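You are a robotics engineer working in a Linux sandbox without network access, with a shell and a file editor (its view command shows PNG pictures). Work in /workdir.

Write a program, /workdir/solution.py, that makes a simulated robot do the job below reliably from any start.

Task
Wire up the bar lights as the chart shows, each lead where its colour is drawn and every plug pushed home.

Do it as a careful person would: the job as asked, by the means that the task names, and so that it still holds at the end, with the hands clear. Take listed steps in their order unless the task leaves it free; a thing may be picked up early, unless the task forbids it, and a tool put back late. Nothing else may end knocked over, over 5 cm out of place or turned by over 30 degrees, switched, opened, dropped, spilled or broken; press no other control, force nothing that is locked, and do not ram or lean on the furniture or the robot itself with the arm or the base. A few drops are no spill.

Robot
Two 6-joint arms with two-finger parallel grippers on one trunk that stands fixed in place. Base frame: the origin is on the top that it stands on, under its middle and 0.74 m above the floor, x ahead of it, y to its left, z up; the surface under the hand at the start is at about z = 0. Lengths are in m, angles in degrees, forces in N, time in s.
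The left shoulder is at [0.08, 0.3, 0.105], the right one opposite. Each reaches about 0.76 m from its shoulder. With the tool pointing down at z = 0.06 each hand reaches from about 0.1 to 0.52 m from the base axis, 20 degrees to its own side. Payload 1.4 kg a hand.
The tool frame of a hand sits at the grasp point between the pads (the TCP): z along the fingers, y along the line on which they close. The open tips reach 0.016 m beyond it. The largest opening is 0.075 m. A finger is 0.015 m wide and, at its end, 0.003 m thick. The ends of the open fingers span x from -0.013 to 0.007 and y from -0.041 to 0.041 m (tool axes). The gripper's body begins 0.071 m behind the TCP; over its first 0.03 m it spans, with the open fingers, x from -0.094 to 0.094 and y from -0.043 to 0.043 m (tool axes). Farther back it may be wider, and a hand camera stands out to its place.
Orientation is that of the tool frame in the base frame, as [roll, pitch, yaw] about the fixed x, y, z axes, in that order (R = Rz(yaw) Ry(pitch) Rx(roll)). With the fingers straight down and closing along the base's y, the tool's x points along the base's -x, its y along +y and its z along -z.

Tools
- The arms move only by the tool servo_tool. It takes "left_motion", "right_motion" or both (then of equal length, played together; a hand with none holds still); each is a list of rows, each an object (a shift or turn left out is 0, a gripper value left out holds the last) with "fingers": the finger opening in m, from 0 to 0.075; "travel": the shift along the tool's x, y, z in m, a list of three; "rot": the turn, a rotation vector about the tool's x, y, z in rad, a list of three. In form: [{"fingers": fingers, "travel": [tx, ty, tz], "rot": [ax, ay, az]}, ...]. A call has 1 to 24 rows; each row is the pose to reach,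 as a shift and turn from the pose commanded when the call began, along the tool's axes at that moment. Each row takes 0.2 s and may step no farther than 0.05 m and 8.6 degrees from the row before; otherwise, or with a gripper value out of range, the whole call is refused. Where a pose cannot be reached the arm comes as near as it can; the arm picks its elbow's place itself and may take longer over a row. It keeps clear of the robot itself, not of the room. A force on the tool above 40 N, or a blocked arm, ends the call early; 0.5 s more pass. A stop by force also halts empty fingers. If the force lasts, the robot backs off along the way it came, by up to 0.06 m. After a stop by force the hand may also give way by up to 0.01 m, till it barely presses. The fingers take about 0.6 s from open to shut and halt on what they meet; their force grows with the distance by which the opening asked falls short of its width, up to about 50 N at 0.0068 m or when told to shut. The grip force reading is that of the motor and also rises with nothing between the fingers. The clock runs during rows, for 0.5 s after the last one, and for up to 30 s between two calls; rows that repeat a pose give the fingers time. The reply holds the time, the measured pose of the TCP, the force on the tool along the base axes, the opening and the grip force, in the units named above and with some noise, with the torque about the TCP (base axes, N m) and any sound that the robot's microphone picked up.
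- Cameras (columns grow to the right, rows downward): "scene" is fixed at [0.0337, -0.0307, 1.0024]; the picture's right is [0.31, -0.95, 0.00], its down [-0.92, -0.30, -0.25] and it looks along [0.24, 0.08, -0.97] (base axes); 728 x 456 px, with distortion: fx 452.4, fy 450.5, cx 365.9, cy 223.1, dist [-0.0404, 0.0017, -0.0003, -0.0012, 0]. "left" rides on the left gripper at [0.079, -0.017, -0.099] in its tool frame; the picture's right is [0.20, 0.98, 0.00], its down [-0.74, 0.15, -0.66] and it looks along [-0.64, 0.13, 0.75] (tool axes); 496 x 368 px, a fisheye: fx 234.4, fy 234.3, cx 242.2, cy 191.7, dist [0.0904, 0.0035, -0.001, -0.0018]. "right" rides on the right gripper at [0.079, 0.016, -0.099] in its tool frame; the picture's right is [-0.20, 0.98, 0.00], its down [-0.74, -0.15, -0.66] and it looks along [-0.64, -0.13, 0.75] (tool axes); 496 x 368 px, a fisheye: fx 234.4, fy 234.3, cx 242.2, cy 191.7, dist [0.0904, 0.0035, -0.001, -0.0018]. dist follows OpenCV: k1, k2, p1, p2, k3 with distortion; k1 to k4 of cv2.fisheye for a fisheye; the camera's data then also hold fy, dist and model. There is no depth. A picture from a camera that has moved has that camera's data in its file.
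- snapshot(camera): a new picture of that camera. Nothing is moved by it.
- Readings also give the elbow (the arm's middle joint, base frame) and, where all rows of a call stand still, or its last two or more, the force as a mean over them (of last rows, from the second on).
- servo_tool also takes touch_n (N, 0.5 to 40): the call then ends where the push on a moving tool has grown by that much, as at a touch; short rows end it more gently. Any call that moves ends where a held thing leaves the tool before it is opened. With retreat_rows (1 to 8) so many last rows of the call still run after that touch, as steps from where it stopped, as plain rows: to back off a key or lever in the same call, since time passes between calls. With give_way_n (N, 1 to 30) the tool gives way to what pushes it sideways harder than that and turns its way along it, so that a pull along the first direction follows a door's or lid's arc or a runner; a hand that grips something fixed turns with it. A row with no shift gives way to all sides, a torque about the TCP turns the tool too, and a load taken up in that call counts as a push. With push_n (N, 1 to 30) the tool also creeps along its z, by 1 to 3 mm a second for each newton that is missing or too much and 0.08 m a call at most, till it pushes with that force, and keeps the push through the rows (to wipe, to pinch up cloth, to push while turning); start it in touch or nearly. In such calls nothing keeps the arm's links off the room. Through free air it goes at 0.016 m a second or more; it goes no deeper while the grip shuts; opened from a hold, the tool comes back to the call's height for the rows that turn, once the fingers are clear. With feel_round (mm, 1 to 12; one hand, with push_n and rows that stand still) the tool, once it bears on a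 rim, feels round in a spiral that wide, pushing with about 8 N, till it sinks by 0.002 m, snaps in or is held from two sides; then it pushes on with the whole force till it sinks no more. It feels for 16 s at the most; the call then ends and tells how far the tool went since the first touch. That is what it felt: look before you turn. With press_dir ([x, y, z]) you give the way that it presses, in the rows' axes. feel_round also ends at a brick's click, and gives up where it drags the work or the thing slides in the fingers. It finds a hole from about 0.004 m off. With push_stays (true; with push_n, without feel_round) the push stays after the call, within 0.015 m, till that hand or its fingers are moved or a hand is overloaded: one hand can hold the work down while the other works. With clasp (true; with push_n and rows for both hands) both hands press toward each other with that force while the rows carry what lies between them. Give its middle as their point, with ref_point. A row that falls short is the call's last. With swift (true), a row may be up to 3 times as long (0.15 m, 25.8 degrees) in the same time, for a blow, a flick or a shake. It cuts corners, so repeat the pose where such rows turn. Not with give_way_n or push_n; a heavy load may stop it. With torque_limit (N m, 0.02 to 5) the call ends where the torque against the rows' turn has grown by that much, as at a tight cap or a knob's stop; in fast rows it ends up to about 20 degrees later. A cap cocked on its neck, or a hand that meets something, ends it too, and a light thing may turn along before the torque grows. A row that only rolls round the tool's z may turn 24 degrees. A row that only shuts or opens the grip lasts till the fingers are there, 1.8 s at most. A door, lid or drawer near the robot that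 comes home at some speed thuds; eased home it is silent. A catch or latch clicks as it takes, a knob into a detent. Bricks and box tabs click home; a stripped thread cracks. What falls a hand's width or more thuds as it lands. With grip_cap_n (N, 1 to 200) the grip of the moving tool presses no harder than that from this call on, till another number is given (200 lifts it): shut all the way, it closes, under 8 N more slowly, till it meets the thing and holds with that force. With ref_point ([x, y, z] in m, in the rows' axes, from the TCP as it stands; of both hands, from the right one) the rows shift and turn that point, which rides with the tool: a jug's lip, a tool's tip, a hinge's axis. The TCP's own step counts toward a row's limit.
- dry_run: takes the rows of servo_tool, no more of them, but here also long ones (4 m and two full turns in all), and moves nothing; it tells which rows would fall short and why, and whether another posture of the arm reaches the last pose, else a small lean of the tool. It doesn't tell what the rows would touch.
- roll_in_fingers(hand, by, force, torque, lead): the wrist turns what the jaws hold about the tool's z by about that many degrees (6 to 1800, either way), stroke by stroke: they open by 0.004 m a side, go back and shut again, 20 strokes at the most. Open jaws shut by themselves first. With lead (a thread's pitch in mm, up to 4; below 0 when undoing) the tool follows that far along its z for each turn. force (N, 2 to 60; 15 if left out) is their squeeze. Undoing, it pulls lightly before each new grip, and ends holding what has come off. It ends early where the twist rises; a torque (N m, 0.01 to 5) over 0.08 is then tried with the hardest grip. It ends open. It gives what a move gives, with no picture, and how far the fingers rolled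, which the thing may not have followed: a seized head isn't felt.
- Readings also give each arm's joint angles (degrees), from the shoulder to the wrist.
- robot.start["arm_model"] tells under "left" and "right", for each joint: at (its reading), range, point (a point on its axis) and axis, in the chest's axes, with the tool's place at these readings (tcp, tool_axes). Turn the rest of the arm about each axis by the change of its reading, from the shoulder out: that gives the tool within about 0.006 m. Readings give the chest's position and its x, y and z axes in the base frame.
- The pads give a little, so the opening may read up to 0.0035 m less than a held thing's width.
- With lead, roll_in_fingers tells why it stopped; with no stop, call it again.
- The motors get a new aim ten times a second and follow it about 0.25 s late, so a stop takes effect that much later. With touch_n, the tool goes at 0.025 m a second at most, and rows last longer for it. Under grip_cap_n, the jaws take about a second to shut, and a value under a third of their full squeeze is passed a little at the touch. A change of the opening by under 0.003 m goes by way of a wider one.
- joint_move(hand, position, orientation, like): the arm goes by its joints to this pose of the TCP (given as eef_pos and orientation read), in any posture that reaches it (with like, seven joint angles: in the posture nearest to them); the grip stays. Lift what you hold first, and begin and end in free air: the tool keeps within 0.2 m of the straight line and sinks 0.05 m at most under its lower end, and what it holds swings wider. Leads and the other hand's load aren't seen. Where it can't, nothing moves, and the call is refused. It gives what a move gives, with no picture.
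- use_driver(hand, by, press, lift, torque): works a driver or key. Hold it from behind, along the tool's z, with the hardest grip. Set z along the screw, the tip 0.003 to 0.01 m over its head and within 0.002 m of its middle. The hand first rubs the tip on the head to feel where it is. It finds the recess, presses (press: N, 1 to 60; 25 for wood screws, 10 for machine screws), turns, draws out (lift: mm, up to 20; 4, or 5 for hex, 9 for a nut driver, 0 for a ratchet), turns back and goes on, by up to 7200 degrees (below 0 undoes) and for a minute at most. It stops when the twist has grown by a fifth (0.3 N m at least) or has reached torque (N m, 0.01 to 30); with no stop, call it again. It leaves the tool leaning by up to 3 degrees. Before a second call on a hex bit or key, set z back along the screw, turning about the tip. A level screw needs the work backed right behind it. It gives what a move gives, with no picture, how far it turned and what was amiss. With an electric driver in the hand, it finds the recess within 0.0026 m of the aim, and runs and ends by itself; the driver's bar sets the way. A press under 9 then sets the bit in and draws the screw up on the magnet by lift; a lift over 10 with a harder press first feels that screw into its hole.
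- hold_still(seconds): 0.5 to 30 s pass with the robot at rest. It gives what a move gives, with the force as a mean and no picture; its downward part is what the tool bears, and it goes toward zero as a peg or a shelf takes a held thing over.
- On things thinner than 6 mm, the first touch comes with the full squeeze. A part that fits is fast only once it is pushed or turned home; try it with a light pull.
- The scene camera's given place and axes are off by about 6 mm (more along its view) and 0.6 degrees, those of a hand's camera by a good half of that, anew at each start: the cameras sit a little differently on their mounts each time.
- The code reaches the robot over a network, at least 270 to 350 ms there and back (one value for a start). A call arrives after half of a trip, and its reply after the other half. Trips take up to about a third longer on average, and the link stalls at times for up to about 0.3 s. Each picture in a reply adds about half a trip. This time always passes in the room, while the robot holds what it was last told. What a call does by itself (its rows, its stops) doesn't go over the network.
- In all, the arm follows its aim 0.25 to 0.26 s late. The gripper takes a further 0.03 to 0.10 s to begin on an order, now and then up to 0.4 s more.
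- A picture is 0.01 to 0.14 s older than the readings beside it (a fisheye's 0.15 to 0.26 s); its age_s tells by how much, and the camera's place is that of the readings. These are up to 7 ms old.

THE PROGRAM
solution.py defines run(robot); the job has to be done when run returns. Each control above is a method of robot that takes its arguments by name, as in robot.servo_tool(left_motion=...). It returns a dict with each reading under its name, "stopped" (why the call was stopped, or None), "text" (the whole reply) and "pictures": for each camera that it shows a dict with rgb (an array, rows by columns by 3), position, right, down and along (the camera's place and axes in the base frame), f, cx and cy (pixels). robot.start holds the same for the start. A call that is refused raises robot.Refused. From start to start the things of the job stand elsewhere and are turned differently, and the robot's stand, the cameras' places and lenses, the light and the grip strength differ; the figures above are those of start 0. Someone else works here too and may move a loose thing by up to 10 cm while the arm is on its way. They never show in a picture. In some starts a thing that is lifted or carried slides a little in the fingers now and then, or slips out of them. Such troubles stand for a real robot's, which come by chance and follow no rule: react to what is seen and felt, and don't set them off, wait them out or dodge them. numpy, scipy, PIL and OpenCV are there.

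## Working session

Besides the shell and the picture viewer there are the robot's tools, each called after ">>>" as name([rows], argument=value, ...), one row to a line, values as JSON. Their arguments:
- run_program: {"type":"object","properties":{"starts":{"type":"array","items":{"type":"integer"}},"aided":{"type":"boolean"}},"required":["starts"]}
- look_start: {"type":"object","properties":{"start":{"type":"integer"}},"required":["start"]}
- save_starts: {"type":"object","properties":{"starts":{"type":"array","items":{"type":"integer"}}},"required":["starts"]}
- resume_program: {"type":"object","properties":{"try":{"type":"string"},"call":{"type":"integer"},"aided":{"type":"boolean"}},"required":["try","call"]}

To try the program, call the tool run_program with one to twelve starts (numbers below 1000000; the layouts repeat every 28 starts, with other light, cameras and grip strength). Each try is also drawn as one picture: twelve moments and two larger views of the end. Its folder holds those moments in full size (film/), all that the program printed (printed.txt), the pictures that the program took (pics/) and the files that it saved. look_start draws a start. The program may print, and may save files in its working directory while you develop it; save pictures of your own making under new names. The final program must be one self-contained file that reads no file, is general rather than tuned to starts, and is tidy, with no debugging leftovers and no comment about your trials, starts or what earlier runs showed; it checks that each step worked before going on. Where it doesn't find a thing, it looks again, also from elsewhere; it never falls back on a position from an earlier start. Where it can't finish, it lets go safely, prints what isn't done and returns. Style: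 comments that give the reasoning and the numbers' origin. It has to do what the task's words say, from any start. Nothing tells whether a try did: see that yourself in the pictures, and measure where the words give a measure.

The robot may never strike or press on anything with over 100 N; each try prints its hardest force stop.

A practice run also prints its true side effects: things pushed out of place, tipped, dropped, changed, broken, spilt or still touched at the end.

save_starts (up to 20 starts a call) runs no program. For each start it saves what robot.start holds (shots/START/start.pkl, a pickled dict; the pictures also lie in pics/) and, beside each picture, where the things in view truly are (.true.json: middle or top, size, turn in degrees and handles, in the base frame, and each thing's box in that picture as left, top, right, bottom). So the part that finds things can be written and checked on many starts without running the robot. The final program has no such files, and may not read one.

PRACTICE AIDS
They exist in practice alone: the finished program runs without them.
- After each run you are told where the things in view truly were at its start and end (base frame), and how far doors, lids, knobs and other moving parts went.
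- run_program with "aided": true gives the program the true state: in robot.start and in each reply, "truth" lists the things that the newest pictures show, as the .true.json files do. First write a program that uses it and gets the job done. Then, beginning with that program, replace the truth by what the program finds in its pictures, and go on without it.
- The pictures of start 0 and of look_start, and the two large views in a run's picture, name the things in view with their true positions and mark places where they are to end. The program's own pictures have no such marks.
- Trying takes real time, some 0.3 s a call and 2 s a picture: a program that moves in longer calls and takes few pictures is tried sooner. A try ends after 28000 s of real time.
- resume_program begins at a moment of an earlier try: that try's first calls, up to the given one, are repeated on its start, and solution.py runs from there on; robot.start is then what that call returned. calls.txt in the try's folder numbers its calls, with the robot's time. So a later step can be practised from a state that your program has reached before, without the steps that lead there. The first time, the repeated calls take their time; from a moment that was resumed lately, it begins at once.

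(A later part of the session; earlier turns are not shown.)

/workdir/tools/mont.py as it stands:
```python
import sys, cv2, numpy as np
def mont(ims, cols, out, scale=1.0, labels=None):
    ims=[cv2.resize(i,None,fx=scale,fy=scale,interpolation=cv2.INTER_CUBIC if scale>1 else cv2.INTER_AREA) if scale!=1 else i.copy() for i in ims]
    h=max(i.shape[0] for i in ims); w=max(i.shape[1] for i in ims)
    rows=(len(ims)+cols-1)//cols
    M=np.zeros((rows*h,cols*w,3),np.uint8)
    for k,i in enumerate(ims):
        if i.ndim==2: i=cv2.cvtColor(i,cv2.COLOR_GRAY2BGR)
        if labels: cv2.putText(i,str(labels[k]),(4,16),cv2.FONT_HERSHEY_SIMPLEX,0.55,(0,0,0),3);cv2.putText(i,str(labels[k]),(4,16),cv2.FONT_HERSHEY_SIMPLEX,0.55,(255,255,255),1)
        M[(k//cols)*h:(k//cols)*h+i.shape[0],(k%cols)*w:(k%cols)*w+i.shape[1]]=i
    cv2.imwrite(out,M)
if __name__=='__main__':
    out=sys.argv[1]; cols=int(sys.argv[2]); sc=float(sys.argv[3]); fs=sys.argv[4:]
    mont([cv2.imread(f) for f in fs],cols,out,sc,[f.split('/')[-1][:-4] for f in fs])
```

View /workdir/v/a.png

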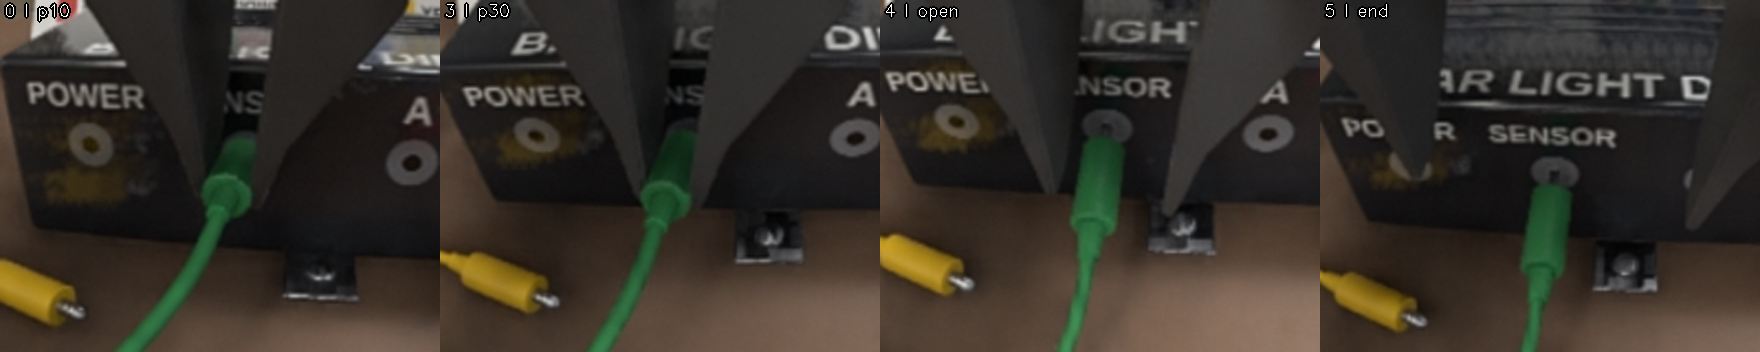

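```bash
cd /workdir; ls; ls src tools runs; wc -l src/*; cat src/a_geom.py src/0_const.py src/b_hand.py
```

```text
pics
runs
shots
solution.py
src
start0
tools
v
runs:
002_start1
004_start0
005_start0
005_start1
006_start0
007_start0
008_start0

src:
0_const.py
a_geom.py
b_hand.py
c_calib.py
d_vision.py
t1.py
t2.py
t_head.py

tools:
__pycache__
dev.py
geo.py
kin.py
load.py
mont.py
pics.py
sfm.py
    9 src/0_const.py
  129 src/a_geom.py
  143 src/b_hand.py
  131 src/c_calib.py
  228 src/d_vision.py
   45 src/t1.py
   10 src/t2.py
   22 src/t_head.py
  717 total
import cv2
import numpy as np
from scipy import ndimage
from scipy.spatial.transform import Rotation

# ------------------------------------------------------------------ geometry

X, Y, Z = np.eye(3)
FINGERS_DOWN = np.diag([-1.0, 1.0, -1.0])


def unit(v):
    return v / np.linalg.norm(v, axis=-1, keepdims=True)


def turn(vector):
    """Rotation matrix of a rotation vector."""
    return cv2.Rodrigues(np.asarray(vector, float))[0]


def turn_of(matrix):
    return Rotation.from_matrix(matrix).as_rotvec()


def nearest_rotation(matrix):
    u, _, v = np.linalg.svd(matrix)
    return u @ v


def wrap(degrees):
    return (degrees + 180.0) % 360.0 - 180.0


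def heading_of(v):
    return float(np.degrees(np.arctan2(v[1], v[0])))


def along_heading(degrees):
    return np.array([np.cos(np.radians(degrees)), np.sin(np.radians(degrees)), 0.0])


def attitude(heading=0.0, lean=0.0, roll=0.0):
    """Tool axes for a level plug that points along `heading`: the fingertips lead the wrist by
    `lean` along the plug, and the hand is rolled about the plug (tips to its left for roll > 0)."""
    h, l, r = np.radians([heading, lean, roll])
    return turn(h * Z) @ turn(r * X) @ turn(-l * Y) @ FINGERS_DOWN


class View:
    """One picture, with the camera's lens model and its best known pose."""

    def __init__(self, picture):
        self.rgb = picture['rgb']
        self.focal = np.array([picture['f'], picture.get('fy', picture['f'])])
        self.centre = np.array([picture['cx'], picture['cy']])
        self.dist = np.asarray(picture['dist'], float)
        self.fisheye = picture['model'] == 'fisheye'
        self.p = np.asarray(picture['position'], float)
        self.R = nearest_rotation(np.array([picture[k] for k in ('right', 'down', 'along')]).T)

    def pixels(self, points):
        x, y, z = np.moveaxis((np.asarray(points) - self.p) @ self.R, -1, 0)
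        k = self.dist
        if self.fisheye:
            r = np.hypot(x, y) + 1e-12
            t = np.minimum(np.arctan2(r, z), 1.5)
            gain = t * (1 + t**2 * (k[0] + t**2 * (k[1] + t**2 * (k[2] + t**2 * k[3])))) / r
            u, v = gain * x, gain * y
        else:
            a, b = x / np.maximum(z, 1e-3), y / np.maximum(z, 1e-3)
            r2 = np.minimum(a * a + b * b, 4.0)
            gain = 1 + r2 * (k[0] + r2 * (k[1] + r2 * k[4]))
            u = a * gain + 2 * k[2] * a * b + k[3] * (r2 + 2 * a * a)
            v = b * gain + 2 * k[3] * a * b + k[2] * (r2 + 2 * b * b)
        return np.stack([u, v], -1) * self.focal + self.centre

    def bearings(self, pixels):
        """Unit directions of pixels in the camera's own axes."""
        flat = ((np.asarray(pixels, float) - self.centre) / self.focal).reshape(-1, 1, 2)
        undistort = cv2.fisheye.undistortPoints if self.fisheye else cv2.undistortPoints
        flat = undistort(flat, np.eye(3), self.dist).reshape(-1, 2)
        return unit(np.c_[flat, np.ones(len(flat))])

    def on_plane(self, pixels, axis, value):
        """Where the pixels' rays meet the plane on which coordinate `axis` equals `value`."""
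        rays = self.bearings(pixels) @ self.R.T
        return self.p + rays * ((value - self.p[axis]) / rays[:, axis])[:, None]

    def sample(self, image, points):
        """The image's values at a 2-D array of points in space; 0 outside the picture."""
        at = self.pixels(points).astype(np.float32)
        return cv2.remap(image, at[..., 0], at[..., 1], cv2.INTER_LINEAR)


class Chain:
    """Forward and inverse kinematics of one arm, from robot.start['arm_model']."""

    JOINTS = [0, 1, 3, 4, 5, 6]          # the model's third entry is no joint on these arms

    def __init__(self, model, chest):
        self.rest = np.radians(model['at'])[self.JOINTS]
        self.low, self.high = np.radians(model['range'])[self.JOINTS].T
        self.points = np.array(model['point'])[self.JOINTS] + chest
        self.axes = unit(np.array(model['axis'])[self.JOINTS])
        self.tcp = np.array(model['tcp']) + chest
        self.tool = nearest_rotation(np.array(model['tool_axes']).T)

    def forward(self, q):
        """TCP, tool axes, and every joint's axis and point."""
        R, t = np.eye(3), np.zeros(3)
        axes, points = np.empty((6, 3)), np.empty((6, 3))
        for i in range(6):
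            axes[i], points[i] = R @ self.axes[i], R @ self.points[i] + t
            R = R @ turn(self.axes[i] * (q[i] - self.rest[i]))
            t = points[i] - R @ self.points[i]
        return R @ self.tcp + t, R @ self.tool, axes, points

    def inverse(self, p, R, q):
        """Joint angles near q for a pose, and what they miss it by (m, with 1 rad as 0.2 m)."""
        for _ in range(30):
            at, axes_at, axes, points = self.forward(q)
            miss = np.r_[p - at, 0.2 * cv2.Rodrigues(R @ axes_at.T)[0].ravel()]
            if np.linalg.norm(miss) < 5e-5:
                break
            J = np.vstack([np.cross(axes, at - points).T, 0.2 * axes.T])
            step = J.T @ np.linalg.solve(J @ J.T + 1e-4 * np.eye(6), miss)
            q = np.clip(q + step * min(1.0, 0.4 / np.abs(step).max()), self.low, self.high)
        return q, float(np.linalg.norm(miss))

FINGER = np.array([[0.007, 0, 0.016], [-0.008, 0, 0.016], [0.007, 0.003, 0.016], [-0.008, 0.003, 0.016],
                   [0.003, 0, -0.069], [0.003, 0.026, -0.052], [0.003, 0.02, -0.069], [-0.063, 0, -0.042], [-0.063,0,-0.069]])
PALM = np.array([[x, y, z] for x in (0.002, -0.09) for y in (-0.048, 0.048) for z in (-0.069, -0.25)])
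FINGERTIP = np.array([0.0062, 0.0, 0.016])
BODY_LENGTH, BODY_RADIUS = 0.028, 0.0065
BOOT_LENGTH = 0.010
SOCKET_HEIGHT = 0.036
DEVICE_HEIGHT = 0.065
COLOURS = ('red', 'green', 'blue', 'yellow')

# ------------------------------------------------------------------ the hands

# What is calibrated for each arm, with the spread expected of it: six joint offsets (the readings
# are said to be 2 to 6 degrees off), the camera's shift and turn on its mount (about 3 mm, more
# along its view, and 0.3 degrees), how far three joints sag (rad for each m of lever), and the
# TCP's error in the start posture ("some millimetres").
ERROR_SPREAD = np.array([0.04] * 6 + [0.004] * 3 + [0.006] * 3 + [0.02] * 3 + [0.006] * 3)


class Hand:
    """One arm. Poses are true poses in the base frame unless they are named `read`."""

    def __init__(self, robot, name):
        self.robot, self.name = robot, name
        self.side = 1 if name == 'left' else -1
        self.chain = Chain(robot.start['arm_model'][name], np.array(robot.start['chest position']))
        self.errors = np.zeros(len(ERROR_SPREAD))
        self.take(robot.start)
        # How the errors would move the TCP in the start posture; that part is taken out again.
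        self.at_start = self.joint_effect(self.q, self.read_p)[:3]
        first = View(robot.start['pictures'][name])
        self.mount_p = self.read_R.T @ (first.p - self.read_p)
        self.mount_R = self.read_R.T @ first.R
        self.lens = first
        self.aim_p, self.aim_R, self.aim_gap = self.read_p, self.read_R, 0.075

    def take(self, reply):
        """Keep this arm's readings from a reply."""
        def value(key):
            return reply[f'{self.name}_{key}']
        self.reply = reply
        self.read_p = np.array(value('eef_pos'))
        self.read_R = Rotation.from_euler('xyz', value('orientation'), degrees=True).as_matrix()
        self.q = np.radians(value('joint angles'))[Chain.JOINTS]
        self.gap = value('finger_gap')
        self.force = np.array(value('force'))

    def levers(self, q):
        """Levers of the hand's weight about shoulder, elbow and wrist."""
        _, _, axes, points = self.chain.forward(q)
        return np.cross(points[5] - points[1:4], -Z) @ axes[1]

    def offsets(self, q):
        return self.errors[:6] + np.r_[0, self.errors[12:15] * self.levers(q), 0, 0]

    def joint_effect(self, q, point):
        """How the joint offsets and sags shift and turn something that rides with the tool."""
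        _, _, axes, points = self.chain.forward(q + self.offsets(q))
        joints = np.vstack([np.cross(axes, point - points).T, axes.T])
        return np.hstack([joints, np.zeros((6, 6)), joints[:, 1:4] * self.levers(q), np.zeros((6, 3))])

    def correction(self, q):
        """The rigid motion (R, t) that takes a read pose at these joint angles to the true one."""
        read_p, read_R, _, _ = self.chain.forward(q)
        p, R, _, _ = self.chain.forward(q + self.offsets(q))
        R = R @ read_R.T
        return R, p - R @ read_p + self.errors[15:] - self.at_start @ self.errors

    @property
    def pose(self):
        R, t = self.correction(self.q)
        return R @ self.read_p + t, R @ self.read_R

    def place(self, view):
        """Give a view its calibrated pose. Returns how that pose (shift, turn) depends on the errors."""
        R, t = self.correction(view.q)
        view.tool_R = R @ view.read_R @ self.mount_R.T
        nominal = R @ view.read_p + t
        view.tool_p = nominal - view.tool_R @ self.mount_p
        view.p = nominal + view.tool_R @ self.errors[6:9]
        view.R = view.tool_R @ turn(self.errors[9:12]) @ self.mount_R
        effect = self.joint_effect(view.q, view.p)
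        effect[:3] -= self.at_start
        effect[:, 6:12] = np.kron(np.eye(2), view.tool_R)
        effect[:3, 15:] = np.eye(3)
        return effect

    def look(self):
        view = View(self.robot.snapshot(camera=self.name)['pictures'][self.name])
        return self.adopt(view)

    def adopt(self, view):
        view.hand, view.q, view.gap = self, self.q, self.gap
        view.read_p, view.read_R = view.p, view.R
        self.place(view)
        return view

    def mounted_lens(self):
        """This hand's camera with its calibrated pose in the tool's axes."""
        self.lens.p = self.mount_p + self.errors[6:9]
        self.lens.R = turn(self.errors[9:12]) @ self.mount_R
        return self.lens

    def open_view(self, gap, margin=10):
        """The part of this hand's pictures that its own gripper and the lens's rim leave free."""
        lens = self.mounted_lens()
        blocked = np.zeros(lens.rgb.shape[:2], np.uint8)
        solids = [FINGER * [1, s, 1] + [0, s * gap / 2, 0] for s in (1, -1)] + [PALM]
        for solid in solids:
            edges = (solid[:, None, None] + (solid[None, :, None] - solid[:, None, None])
                     * np.linspace(0, 1, 6)[:, None]).reshape(-1, 3)
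            cv2.fillConvexPoly(blocked, cv2.convexHull(lens.pixels(edges).round().astype(np.int32)), 1)
        rows, columns = np.indices(blocked.shape)
        blocked[np.hypot(columns - lens.centre[0], rows - lens.centre[1]) > 270] = 1
        return ndimage.distance_transform_edt(blocked == 0) > margin

    def to_read(self, p, R, q):
        """The read pose at which the tool truly is at (p, R), its joint angles, and the miss."""
        for _ in range(2):
            turn_by, shift = self.correction(q)
            read_p, read_R = turn_by.T @ (p - shift), turn_by.T @ R
            q, miss = self.chain.inverse(read_p, read_R, q)
        return read_p, read_R, q, miss

    def send(self, rows, **options):
        """Play rows of (read position, read axes, opening) and keep track of the commanded pose."""
        motion = [{'travel': (self.aim_R.T @ (p - self.aim_p)).tolist(),
                   'rot': turn_of(self.aim_R.T @ R).tolist(), 'fingers': float(gap)} for p, R, gap in rows]
        reply = self.robot.servo_tool(**{f'{self.name}_motion': motion}, **options)
        self.take(reply)
        self.aim_p, self.aim_R, self.aim_gap = rows[-1]
        short = bool(reply['stopped']) or any('out of reach' in key for key in reply)
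        if short or 'push_n' in options:
            self.aim_p, self.aim_R = self.read_p, self.read_R
        return not short

    def move(self, *poses, step=0.035, gap=None, **options):
        """Go through true poses in straight lines, `step` metres and at most 7 degrees a row."""
        gap = self.aim_gap if gap is None else gap
        rows, q, last_p, last_R = [], self.q, self.aim_p, self.aim_R
        for p, R in poses:
            p, R, q, _ = self.to_read(p, R, q)
            swing = turn_of(last_R.T @ R)
            count = int(max(np.linalg.norm(p - last_p) / step, np.degrees(np.linalg.norm(swing)) / 7)) + 1
            rows += [(last_p + (p - last_p) * k / count, last_R @ turn(swing * k / count), gap)
                     for k in range(1, count + 1)]
            last_p, last_R = p, R
        return all(self.send(rows[k:k + 24], **options) for k in range(0, len(rows), 24))

    def fingers(self, gap, rows=1, **options):
        self.send([(self.aim_p, self.aim_R, gap)] * rows, **options)
```

```bash
cd /workdir; cat src/c_calib.py src/d_vision.py
```

```text
# ------------------------------------------------------------------ self-calibration

def feature_tracks(views):
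    """Corners of the room, the devices and the chart, each followed through three or more views."""
    sift, matcher = cv2.SIFT_create(1200, contrastThreshold=0.02), cv2.BFMatcher()
    found = []
    for view in views:
        grey = cv2.cvtColor(view.rgb, cv2.COLOR_RGB2GRAY)
        keys, words = sift.detectAndCompute(grey, view.hand.open_view(view.gap).astype(np.uint8))
        # OpenCV's SIFT reports places a quarter pixel too far right and down.
        found.append((view.bearings(np.array([k.pt for k in keys]) - 0.25), words))
    parent = {}

    def root(a):
        while parent.setdefault(a, a) != a:
            a = parent[a]
        return a

    for i, (rays_i, words_i) in enumerate(found):
        for j, (rays_j, words_j) in enumerate(found[:i]):
            pairs = np.array([(m.queryIdx, m.trainIdx)
                              for m, n in matcher.knnMatch(words_i, words_j, k=2)
                              if m.distance < 0.7 * n.distance])
            if len(pairs) < 15:
                continue
            a, b = rays_i[pairs[:, 0]], rays_j[pairs[:, 1]]
            _, good = cv2.findEssentialMat(a[:, :2] / a[:, 2:], b[:, :2] / b[:, 2:], np.eye(3),
                                           cv2.RANSAC, 0.99, 0.005, 200)
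            if good is not None and good.sum() >= 14:
                for m, n in pairs[good.ravel() > 0]:
                    parent[root((i, m))] = root((j, n))
    groups = {}
    for member in list(parent):
        groups.setdefault(root(member), []).append(member)
    return [[(i, found[i][0][k]) for i, k in group] for group in groups.values()
            if len(group) >= 3 and len({i for i, _ in group}) == len(group)]


def crossing(origins, rays):
    """The point nearest to several rays."""
    across = np.eye(3) - rays[:, :, None] * rays[:, None, :]
    return np.linalg.solve(across.sum(0) + 1e-9 * np.eye(3), np.einsum('nij,nj->i', across, origins))


def fingertip_rays(hand, views):
    """The fingertips' places on the tool, each with its bearing in the hand's camera. In the mean of
    several pictures the room blurs away and the dark fingers stay."""
    mean = np.mean([v.rgb[..., 0] for v in views if v.hand is hand], axis=0).astype(np.float32)
    found, zoom = [], 4
    for side in (1, -1):
        tip = FINGERTIP + side * (hand.gap / 2 + 0.0015) * Y
        left, top = hand.mounted_lens().pixels(tip).round().astype(int) - 26
        patch = cv2.resize(mean[top:top + 52, left:left + 52], None, fx=zoom, fy=zoom,
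                           interpolation=cv2.INTER_CUBIC)
        level = (np.percentile(patch[-8 * zoom:], 10) + np.median(patch[:20 * zoom])) / 2
        parts, _ = ndimage.label(patch < level)
        rows, columns = np.nonzero(parts == np.bincount(parts[-1], parts[-1] > 0).argmax())
        # A finger is a narrow wedge that enters the patch from below and ends within it.
        if rows.min() > 0 and len(rows) < 0.3 * patch.size:
            end = np.array([columns[rows < rows.min() + 2 * zoom].mean() + 0.5, rows.min()])
            found.append((tip, hand.lens.bearings(end / zoom - 0.5 + [left, top])[0]))
    return found


def calibrate(hands, views):
    """Bundle adjustment of both arms' errors (see Hand.errors) and of the tracked points.
    Returns the share of sightings that the result explains within a pixel."""
    tracks = feature_tracks(views)
    if len(tracks) < 60:
        return 0.0
    of_view = np.array([i for track in tracks for i, _ in track])
    of_point = np.array([k for k, track in enumerate(tracks) for _ in track])
    bearing = np.array([ray for track in tracks for _, ray in track])
    size = len(ERROR_SPREAD)
    prior = np.tile(ERROR_SPREAD, len(hands)) ** -2.0
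    fingertips = [fingertip_rays(hand, views) for hand in hands]
    points = None
    for step in range(25):
        effect = np.zeros((len(views), 6, size * len(hands)))
        for i, view in enumerate(views):
            first = size * hands.index(view.hand)
            effect[i, :, first:first + size] = view.hand.place(view)
        origin = np.array([v.p for v in views])[of_view]
        ray = np.einsum('nij,nj->ni', np.array([v.R for v in views])[of_view], bearing)
        if points is None:
            points = np.empty((len(tracks), 3))
            for k in range(len(tracks)):
                o, d = origin[of_point == k], ray[of_point == k]
                points[k] = crossing(o, d)
                if ((points[k] - o) * d).sum(1).min() < 0.08 or np.linalg.norm(points[k]) > 4:
                    points[k] = o.mean(0) + 1.5 * d.mean(0)      # too little parallax: far away
        reach = np.linalg.norm(points[of_point] - origin, axis=1)
        seen = (points[of_point] - origin) / reach[:, None]
        miss = (seen - ray) * views[0].focal[0]
        off = np.linalg.norm(miss, axis=1)
        # Outliers fade out as the tolerance shrinks from 20 px (5 degrees) to under one.
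        weight = 1.0 / (1 + (off / max(0.7, 20 * 0.7**step)) ** 2)
        by_point = (np.eye(3) - seen[:, :, None] * seen[:, None, :]) / reach[:, None, None]
        by_turn = np.cross(np.eye(3), ray[:, None, :])
        A = views[0].focal[0] * np.concatenate([-by_point, by_turn], 2) @ effect[of_view]
        B = views[0].focal[0] * by_point
        At, Bt = (weight[:, None, None] * M.transpose(0, 2, 1) for M in (A, B))
        V = np.tile(2.0 * np.eye(3), (len(tracks), 1, 1))       # damps points without parallax
        W, g = np.zeros((len(tracks), A.shape[2], 3)), np.zeros((len(tracks), 3))
        np.add.at(V, of_point, Bt @ B)
        np.add.at(W, of_point, At @ B)
        np.add.at(g, of_point, np.einsum('nij,nj->ni', Bt, miss))
        V = np.linalg.inv(V)
        errors = np.concatenate([hand.errors for hand in hands])
        normal = (At @ A).sum(0) + np.diag(prior) - (W @ V @ W.transpose(0, 2, 1)).sum(0)
        slope = (np.einsum('nij,nj->i', At, miss) + prior * errors
                 - np.einsum('nij,nj->i', W @ V, g))
        for k, hand in enumerate(hands):
            # The fingertips tie the camera to the tool, and count as much as 400 other sightings.
            lens, mount, gain = hand.mounted_lens(), slice(size * k + 6, size * k + 12), 20 * views[0].focal[0]
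            for tip, tip_bearing in fingertips[k]:
                to_tip, tip_ray = unit(tip - lens.p), lens.R @ tip_bearing
                across = (np.eye(3) - np.outer(to_tip, to_tip)) / np.linalg.norm(tip - lens.p)
                J = gain * np.hstack([-across, np.cross(np.eye(3), tip_ray)])
                normal[mount, mount] += J.T @ J
                slope[mount] += J.T @ (gain * (to_tip - tip_ray))
        change = -np.linalg.solve(normal, slope)
        shift = -np.einsum('nij,nj->ni', V, g + change @ W)
        points += shift * np.minimum(1, 0.3 / (np.linalg.norm(shift, axis=1) + 1e-9))[:, None]
        for hand, part in zip(hands, np.split(errors + change, len(hands))):
            hand.errors = part
    for view in views:
        view.hand.place(view)
    return float((off < 1.0).mean())


# ------------------------------------------------------------------ seeing sockets

def free_part(view):
    """1 where the view shows the room, 0 where it shows its own gripper."""
    if not hasattr(view, 'free'):
        view.free = view.hand.open_view(view.gap, 3).astype(np.float32)
    return view.free


def upright_grid(x, ys, zs):
    return np.stack(np.broadcast_arrays(x, ys[None, :], zs[:, None]), -1)


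def ring_map(view, x, ys, zs):
    """How much each place of an upright plane looks like a socket (0 to 1): a dark hole in an even
    grey ring of 16 mm on an even face, which may be lighter or darker than the ring."""
    grid, step = upright_grid(x, ys, zs), abs(ys[1] - ys[0])
    image = np.log(view.sample(view.rgb.astype(np.float32), grid) + 25)
    half = int(0.0112 / step)
    radius = np.hypot(*np.mgrid[-half:half + 1, -half:half + 1]) * step
    means, scatter = [], 0.004                                   # the floor stands for the grain
    for inner, outer in ((-1, 0.002), (0.004, 0.007), (0.009, 0.011)):
        zone = ((radius > inner) & (radius <= outer)).astype(np.float32)
        zone /= zone.sum()
        means.append(cv2.filter2D(image, -1, zone))
        if inner > 0:
            scatter = scatter + (cv2.filter2D(image**2, -1, zone) - means[-1] ** 2).mean(-1)
    hole, ring, face = means
    contrast = np.maximum((ring - hole).mean(-1), 0) * np.sqrt(((ring - face) ** 2).mean(-1))
    seen = cv2.erode(view.sample(free_part(view), grid), np.ones(radius.shape, np.uint8)) > 0.9
    return contrast / (contrast + scatter) * seen


def ring_ray(view, socket, reach=0.005):
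    """The ray from a camera to the socket near a given place, or None where it shows none."""
    offsets = np.arange(-reach - 0.012, reach + 0.012, 0.0004)
    score = ring_map(view, socket[0], socket[1] + offsets, socket[2] + offsets)
    score *= np.hypot(offsets[None, :], offsets[:, None]) < reach
    if score.max() < 0.55:
        return None
    row, column = ndimage.center_of_mass(np.maximum(score - 0.85 * score.max(), 0))
    return unit(socket + [0, offsets[0] + 0.0004 * column, offsets[0] + 0.0004 * row] - view.p)


def faces_front(view, point):
    """Whether a view is near and square enough to a device's front to make out its socket."""
    way = point - view.p
    return np.linalg.norm(way) < 0.42 and unit(way)[0] > 0.55 and way @ view.R[:, 2] > 0


def find_sockets(views):
    """The eight sockets from left to right, or None. Every view votes along its rays for the depth
    of the devices' fronts; the best plane's peaks are then triangulated one by one."""
    ys, zs, middle = np.arange(0.6, -0.6, -0.001), np.arange(-0.02, 0.1, 0.001), 0.46
    maps = [ring_map(v, middle, ys, zs) ** 2 for v in views]
    best = None
    for x in np.arange(0.40, 0.54, 0.002):
        votes = np.zeros((len(zs), len(ys)), np.float32)
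        for view, scores in zip(views, maps):
            k = (middle - view.p[0]) / (x - view.p[0])
            shift = [(1 - k) * (ys[0] - view.p[1]) * 1000, (1 - k) * (view.p[2] - zs[0]) * 1000]
            votes += cv2.warpAffine(scores, np.c_[k * np.eye(2), shift], votes.shape[::-1],
                                    flags=cv2.INTER_LINEAR | cv2.WARP_INVERSE_MAP)
        votes = cv2.GaussianBlur(votes, (0, 0), 1.0)
        level = np.sort(votes, 1)[:, -40:].sum(1).argmax()      # the sockets are all at one height
        line = votes[max(level - 4, 0):level + 5].max(0)
        peaks = np.flatnonzero(line == ndimage.maximum_filter1d(line, 61))
        peaks = np.sort(peaks[np.argsort(-line[peaks])[:8]])
        if best is None or line[peaks].sum() > best[0]:
            best = line[peaks].sum(), [np.array([x, ys[i], zs[level]]) for i in peaks]
    sockets = []
    for guess in best[1]:
        sights = [(v.p, ring_ray(v, guess, 0.007)) for v in views if faces_front(v, guess)]
        sights = [s for s in sights if s[1] is not None]
        if len(sights) < 2:
            return None
        # A ray square to the front, through the guess, holds the depth where the views are alike.
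        origins, rays = map(np.array, zip(*sights))
        hits = origins + rays * ((guess[0] - origins[:, 0]) / rays[:, 0])[:, None]
        wide = np.linalg.norm(rays - rays.mean(0), axis=1).max() > 0.15
        sockets.append(crossing(origins, rays) if wide else hits.mean(0))
    sockets = np.array(sockets)
    dimmer = -np.diff(sockets[2:6, 1])                           # the dimmer's four are evenly spaced
    return sockets if len(sockets) == 8 and np.ptp(dimmer) < 0.004 else None


# ------------------------------------------------------------------ seeing plugs

def colour_map(view, colour):
    """How surely each pixel has a lead's colour (0 to 1), from its ratios of red and blue to green.
    The limits lie about midway between the leads and the brown table or the grey things."""
    maps = view.__dict__.setdefault('colour_maps', {})
    if colour not in maps:
        r, g, b = np.moveaxis(np.log(view.rgb.astype(np.float32) + 12), -1, 0)
        margin = {'red': np.minimum(r - g - 0.62, r - b - 0.62),
                  'green': np.minimum(g - r - 0.16, g - b - 0.1),
                  'blue': np.minimum(b - r - 0.36, b - g - 0.18),
                  'yellow': np.minimum(g - b - 0.5, 0.5 - (r - g))}[colour]
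        maps[colour] = np.clip(0.5 + margin / 0.3, 0, 1)
    return maps[colour]


class Plug:
    """A plug's body: its middle and the way its pin points."""

    def __init__(self, colour, centre, axis, score=0.0):
        self.colour, self.centre, self.axis, self.score = colour, centre, axis, score

    @property
    def heading(self):
        return heading_of(self.axis)

    @property
    def front(self):
        return self.centre + self.axis * BODY_LENGTH / 2


def outline(eye, centre, axis):
    """Points on the silhouette of a plug's body as seen from `eye`, and their outward normals.
    Takes arrays of plugs; the points run along the last axis but one."""
    sight = unit(centre - eye)
    across = unit(np.cross(axis, sight))
    onward = np.cross(sight, across)                             # the axis as it looks from the eye
    squash = np.abs((axis * sight).sum(-1, keepdims=True))       # the end faces look like ellipses
    points, normals = [], []
    for end in (1, -1):
        middle = centre + end * axis * BODY_LENGTH / 2
        rim = end * onward * squash + np.sign((axis * sight).sum(-1, keepdims=True)) * (
            -end * sight * np.sqrt(1 - squash**2))
        for angle in np.radians([-62, -42, -24, -8, 8, 24, 42, 62]):
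            c, s = np.cos(angle), np.sin(angle)
            points.append(middle + BODY_RADIUS * (c * rim + s * across))
            normals.append(unit(end * c * onward + s * squash * across))
        for k in np.linspace(-0.42, 0.42, 7):
            points.append(centre + axis * k * BODY_LENGTH + end * BODY_RADIUS * across)
            normals.append(end * across)
    return np.stack(points, -2), np.stack(normals, -2)


def plug_scores(view, colour, centre, axis):
    """How well arrays of supposed plugs fit a view (up to 1), and how much of each it shows."""
    colours, free = colour_map(view, colour), free_part(view)
    points, normals = outline(view.p, centre, axis)
    inside = view.sample(colours, points - 0.0018 * normals)
    outside = view.sample(colours, points + 0.0022 * normals)
    shown = view.sample(free, points)
    # Just beyond the outline the boot has the lead's colour and the metal pin hasn't.
    beyond = np.array([0.0015, 0.003, 0.0045])[:, None]
    pin, boot = (view.sample(colours, points[:, k:k + 2].mean(1)[:, None]
                             + normals[:, k:k + 2].mean(1)[:, None] * beyond).mean(1) for k in (3, 18))
    filled = view.sample(colours, centre[:, None] + axis[:, None] * np.array([[-0.009], [0], [0.009]]))
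    edge = (inside * (1 - 0.7 * outside)).mean(1)
    return 0.6 * edge + 0.2 * filled.mean(1) + 0.2 * (boot - pin), shown.mean(1)


def fit_outline(views, colour, pose_of, spread, reach=0.003):
    """Fit the body's outline to the coloured patch in the views. `pose_of` gives the middle and axis
    for some parameters, which start at 0 and are expected within `spread`. Returns the parameters and
    the share of the visible outline that ends on an edge."""
    spread = np.asarray(spread, float)
    params, share = np.zeros(len(spread)), 0.0
    for search in (reach, reach, 0.002, 0.0015, 0.0012, 0.0012):
        rows, misses, count = [], [], 0
        for view in views:
            points, normals = outline(view.p, *pose_of(params))
            depth = np.linspace(-search - 0.001, search + 0.001, 33)
            probes = points[:, None] + normals[:, None] * depth[:, None]
            profile = view.sample(colour_map(view, colour), probes)
            usable = view.sample(free_part(view), probes)[:, 12:21].min(1) > 0.5
            fall = np.maximum(profile[:, :-1] - profile[:, 1:], 0) ** 2
            edge = fall @ (depth[:-1] + depth[1:]) / 2 / (fall.sum(1) + 1e-9)
            good = usable & (profile[:, :12].max(1) - profile[:, -12:].min(1) > 0.5)
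            slopes = [((outline(view.p, *pose_of(params + d))[0] - points) * normals).sum(1) / d.sum()
                      for d in np.diag(spread * 0.01)]
            rows.append(np.array(slopes).T[good])
            misses.append(edge[good])
            count += usable.sum()
        J, miss = np.vstack(rows), np.concatenate(misses)
        weight = 1 / (0.0004**2 * (1 + (miss / (0.4 * search)) ** 2))
        params += np.linalg.solve(J.T * weight @ J + np.diag(spread**-2),
                                  J.T * weight @ miss - params * spread**-2)
        share = (np.abs(miss) < 0.0008).sum() / max(count, 8)
    return params, share


def plugs_on_table(view, colour, front_x, near=None):
    """Plugs of one colour that lie on the table in this view, best first."""
    mask = colour_map(view, colour) * free_part(view) > 0.5
    thickness = ndimage.distance_transform_edt(mask)
    rows, columns = np.nonzero((thickness >= 2) & (thickness > 0.75 * ndimage.maximum_filter(thickness, 5)))
    if not len(rows):
        return []
    spots = view.on_plane(np.c_[columns, rows], 2, BODY_RADIUS)
    distance = np.linalg.norm(spots - view.p, axis=1)
    radius = thickness[rows, columns] * distance / view.focal[0]
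    keep = ((spots - view.p) @ view.R[:, 2] > 0) & (distance < 0.5) & (spots[:, 0] < front_x + 0.06)
    keep &= (radius > 0.0036) & (radius < 0.016)                 # a cable is 2 mm in radius
    if near is not None:
        keep &= np.linalg.norm(spots - near, axis=1) < 0.04
    cells = np.unique(np.round(spots[keep] / 0.002), axis=0) * 0.002
    if not len(cells):
        return []
    cells = cells[::len(cells) // 600 + 1]
    cells[:, 2] = BODY_RADIUS
    headings = np.arange(0, 360, 15.0)
    centre = np.repeat(cells, len(headings), 0)
    axis = np.tile([along_heading(h) for h in headings], (len(cells), 1))
    score, shown = plug_scores(view, colour, centre, axis)
    score[shown < 0.7] = 0
    plugs = []
    for _ in range(5):
        i = score.argmax()
        if score[i] < 0.55:
            break

        def pose_of(d, c=centre[i], h=heading_of(axis[i])):
            return c + [d[0], d[1], 0], along_heading(h + d[2])

        params, share = fit_outline([view], colour, pose_of, [0.005, 0.005, 15])
        c, a = pose_of(params)
        fit = plug_scores(view, colour, c[None], a[None])[0][0]
        if share > 0.45 and fit > 0.6 and all(np.linalg.norm(c - p.centre) > 0.01 for p in plugs):
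            plugs.append(Plug(colour, c, a, float(fit)))
        offset = centre - centre[i]
        score[(np.abs(offset @ a) < 0.02) & (np.abs(offset @ np.cross(Z, a)) < 0.008)] = 0
    return sorted(plugs, key=lambda p: -p.score)
```

```bash
cd /workdir; cat src/t_head.py src/t1.py src/t2.py; cat tools/load.py tools/pics.py; cat runs/007_start0/calls.txt | cut -c1-200
```

```text
import pickle, time
LOG=[]; TXT=open('log.txt','w',buffering=1)
np.set_printoptions(precision=4,suppress=True,linewidth=200)
def note(*a): print(*a,file=TXT)
def show(h,tag):
    r=h.reply; p,R=h.pose
    ex=[f'{a}: {b}' for a,b in r.items() if a not in('text','truth','pictures','t') and b is not None and not a.startswith(('left_','right_','chest')) and 'allow a turn' not in a]
    note(f"{tag:10s} t={r['t']} p={(p*1000).round(1)} lag={((h.aim_p-h.read_p)*1000).round(1)} {np.degrees(turn_of(h.aim_R@h.read_R.T)).round(1)} F={h.force} gap={h.gap} g={r[h.name+'_grip_force']}",ex or '')
def keep(v,tag):
    LOG.append(dict(tag=tag,hand=v.hand.name,**{k:x for k,x in v.__dict__.items() if k not in('hand','free','colour_maps')})); return v
def truth(robot,name):
    return [(t['centre']) for t in robot.snapshot(camera='scene').get('truth',[]) if t['name']==name]
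class _R:
    def __init__(s,robot,n):
        s.__dict__['r']=robot; s.__dict__['start']=pickle.load(open(f'/workdir/shots/{n}/start.pkl','rb'))
    def __getattr__(s,k): return getattr(s.r,k)
def resumed(robot,n,errs):
    H=[Hand(_R(robot,n),x) for x in ('left','right')]
    for h,e in zip(H,errs):
        h.errors=e; h.take(robot.start); h.aim_p,h.aim_R=h.read_p,h.read_R; h.aim_gap=0 if h.gap<0.014 else h.gap
    return H
LEAN=33
def grasp_pose(c,heading,lean,height,back=0.010):
    R=attitude(heading,lean); corner=c-along_heading(heading)*back; corner[2]=height
    return corner-R@FINGERTIP,R
def run(robot):
  try:
    H=[Hand(robot,'left'),Hand(robot,'right')]
    for h,e in zip(H,pickle.load(open('/tmp/err_005_start0.pkl','rb'))): h.errors=e
    h=H[0]
    h.move((np.array([0.33,0.25,0.14]),attitude(0,25)),(np.array([0.28,0.06,0.10]),attitude(-77,LEAN)),gap=0.035); show(h,'over')
    c=np.array([0.2813,0.0241,0.0065]); 
    h.move(grasp_pose(c,-77,LEAN,0.03)); show(h,'pre')
    v=keep(h.look(),'pre'); P=plugs_on_table(v,'green',0.45,c); note([(p.centre,p.heading,p.score) for p in P])
    c=P[0].centre; hd=P[0].heading
    for z in (0.008,0.004,0.002,0,-0.002,-0.004,-0.006,-0.008):
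        h.move(grasp_pose(c,hd,LEAN,z),step=0.008); show(h,f'z{z}'); p,R=h.pose; note('     tip',(p+R@FINGERTIP)*1000)
    h.move(grasp_pose(c,hd,LEAN,-0.001)); show(h,'back'); keep(h.look(),'down')
    h.fingers(0); show(h,'shut'); v=keep(h.look(),'shut')
    p,R=h.pose; inp=R.T@(c-p); inp[1]=0; ina=R.T@along_heading(hd); ina[1]=0; ina=unit(ina)
    def held(v,inp,ina):
        def pose_of(d): 
            a=turn(d[3]*Y)@turn(d[4]*Z)@ina
            return v.tool_p+v.tool_R@(inp+d[:3]),v.tool_R@a
        d,share=fit_outline([v],'green',pose_of,[0.002,0.001,0.002,0.08,0.02]); note('held',d[:3]*1000,np.degrees(d[3:]),share)
        c,a=pose_of(d); return v.tool_R.T@(c-v.tool_p),v.tool_R.T@a
    held(v,inp,ina)
    h.move((p+[0,0,0.05],R),step=0.015); show(h,'lift'); v=keep(h.look(),'lift'); inp,ina=held(v,inp,ina)
    S=np.array([0.4508,0.056,0.0366]); pin=0.014
    R=attitude(0,LEAN)
    def at(d): return S-[d,0,0]-R@(inp+ina*(0.014+pin)),R
    h.move((at(0.03)[0]+[0,0,0.025],R),step=0.02); show(h,'front'); v=keep(h.look(),'front'); inp,ina=held(v,inp,ina); note('axis',R@ina)
    r=ring_ray(v,S); note('ring',None if r is None else v.p+r*(S[0]-v.p[0])/r[0])
    h.move(at(0.006),step=0.01); show(h,'near')
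    for k in range(10):
        p,Rr=h.pose; e=at(0.006)[0]+R@(inp+ina*0.028)-(p+Rr@(inp+ina*0.028)); note('  err',e*1000)
        h.send([(h.aim_p+e,h.aim_R,0)]); show(h,'fix')
    keep(h.look(),'near')
    for k in range(14):
        h.send([(h.aim_p+[0.002,0,0],h.aim_R,0)]); show(h,'push'); p,Rr=h.pose; note('      tip-S',(p+Rr@(inp+ina*0.028)-S)*1000)
    v=keep(h.look(),'in'); held(v,inp,ina); note(truth(robot,'green plug'))
    h.aim_p,h.aim_R=h.read_p,h.read_R
    h.fingers(0.03); show(h,'open'); keep(h.look(),'open')
    p,R=h.pose; h.move((p+[-0.01,0,0.06],R),(np.array([0.38,0.056,0.12]),attitude(0,5)),gap=0.03); h.fingers(0.075); keep(h.look(),'end'); note(truth(robot,'green plug'))
  finally:
    pickle.dump(LOG,open('log.pkl','wb'))
def run(robot):
  try:
    h=resumed(robot,0,pickle.load(open('/tmp/err_005_start0.pkl','rb')))[0]; show(h,'start')
    for n in (10,15,20,30):
        d=(h.aim_R.T@h.correction(h.q)[0].T@X).tolist()
        h.send([(h.aim_p,h.aim_R,0)]*(10 if n>10 else 3),push_n=n,press_dir=d,**({'feel_round':3} if n==10 else {})); show(h,f'push{n}'); note(truth(robot,'green plug')); keep(h.look(),f'p{n}')
    h.fingers(0.03); show(h,'open'); keep(h.look(),'open')
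    p,R=h.pose; h.move((p+[-0.01,0,0.06],R),(np.array([0.38,0.056,0.12]),attitude(0,5)),gap=0.03); h.fingers(0.075); keep(h.look(),'end'); note(truth(robot,'green plug'))
  finally:
    pickle.dump(LOG,open('log.pkl','wb'))
import sys; sys.path.insert(0,'/workdir/tools')
import glob, pickle, json, types, os
import numpy as np, cv2
from mont import mont
def build(files):
    m=types.ModuleType('S'); exec(compile(''.join(open(f).read() for f in files),'S','exec'),m.__dict__); return m
class FakeRobot:
    def __init__(s,start): s.start=start
np.set_printoptions(precision=4,suppress=True,linewidth=200)
def views005(S,run):
    D=pickle.load(open(f'runs/{run}/log.pkl','rb')); L=D['log'][:34]; E=pickle.load(open(f'/tmp/err_{run}.pkl','rb'))
    rb=FakeRobot(D['start']); H=[S.Hand(rb,'left'),S.Hand(rb,'right')]; V=[]
    for h,e in zip(H,E): h.errors=e
    for l in L:
        h=H[l['cam']=='right']; h.take(l['read']); V.append(h.adopt(S.View(l['pic'])))
    return H,V
def grid(im,res,step,o=(0,0),col=(0,255,255)):
    im=im.copy()
    for k in range(-60,60):
        u=int(round((o[0]+k*step)/res)); v=int(round((o[1]+k*step)/res))
        if 0<=u<im.shape[1]: im[::4,u]=col if k else (0,0,255)
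        if 0<=v<im.shape[0]: im[v,::4]=col if k else (0,0,255)
    return im
import sys,glob; sys.path.insert(0,'/workdir/tools')
from load import *
run=sorted(glob.glob(f'/workdir/runs/{sys.argv[1]}*'))[-1]; L=pickle.load(open(run+'/log.pkl','rb'))
mode=sys.argv[2]; idx=[int(a) for a in sys.argv[3:]] or range(len(L))
def f(i):
    im=L[i]['rgb'][...,::-1]
    if L[i]['hand']=='scene': return im
    if mode=='z': im=im[90:250,150:350]
    return im[::-1,::-1]
sc={'z':2.2,'f':0.9,'b':1.6,'s':0.6}[mode]
mont([cv2.resize(f(i),None,fx=sc,fy=sc,interpolation=cv2.INTER_CUBIC if sc>1 else cv2.INTER_AREA) for i in idx],{'z':4,'f':4,'b':2,'s':6}[mode],'/workdir/v/a.png',1,[f"{i} {L[i]['hand'][0]} {L[i]['tag']}" for i in idx])
1 3.9 s servo_tool
2 5.1 s servo_tool
3 5.4 s snapshot
4 7.1 s servo_tool
5 8.2 s servo_tool
6 9.2 s servo_tool
7 10.2 s servo_tool
8 11.3 s servo_tool
9 12.4 s servo_tool
10 13.4 s servo_tool
11 14.5 s servo_tool
12 15.5 s servo_tool
13 15.8 s snapshot
14 17.3 s servo_tool
15 17.7 s snapshot
16 19.5 s servo_tool
17 19.9 s snapshot
18 23.1 s servo_tool
19 23.4 s snapshot
20 25.3 s servo_tool
21 26.3 s servo_tool
22 27.3 s servo_tool
23 28.4 s servo_tool
24 29.4 s servo_tool
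25 30.4 s servo_tool
26 31.4 s servo_tool
27 32.5 s servo_tool
28 33.5 s servo_tool
29 34.5 s servo_tool
30 35.6 s servo_tool
31 36.0 s snapshot
32 37.2 s servo_tool
33 38.2 s servo_tool
34 39.4 s servo_tool
35 40.5 s servo_tool
36 41.5 s servo_tool
37 42.6 s servo_tool
38 43.6 s servo_tool
39 44.6 s servo_tool
40 45.7 s servo_tool
41 46.8 s servo_tool
42 47.9 s servo_tool
43 48.9 s servo_tool
44 49.9 s servo_tool
45 51.0 s servo_tool
46 51.3 s snapshot
47 51.8 s snapshot
48 54.0 s servo_tool
49 54.3 s snapshot
50 56.5 s servo_tool
51 58.0 s servo_tool
52 58.3 s snapshot
53 58.8 s snapshot
```

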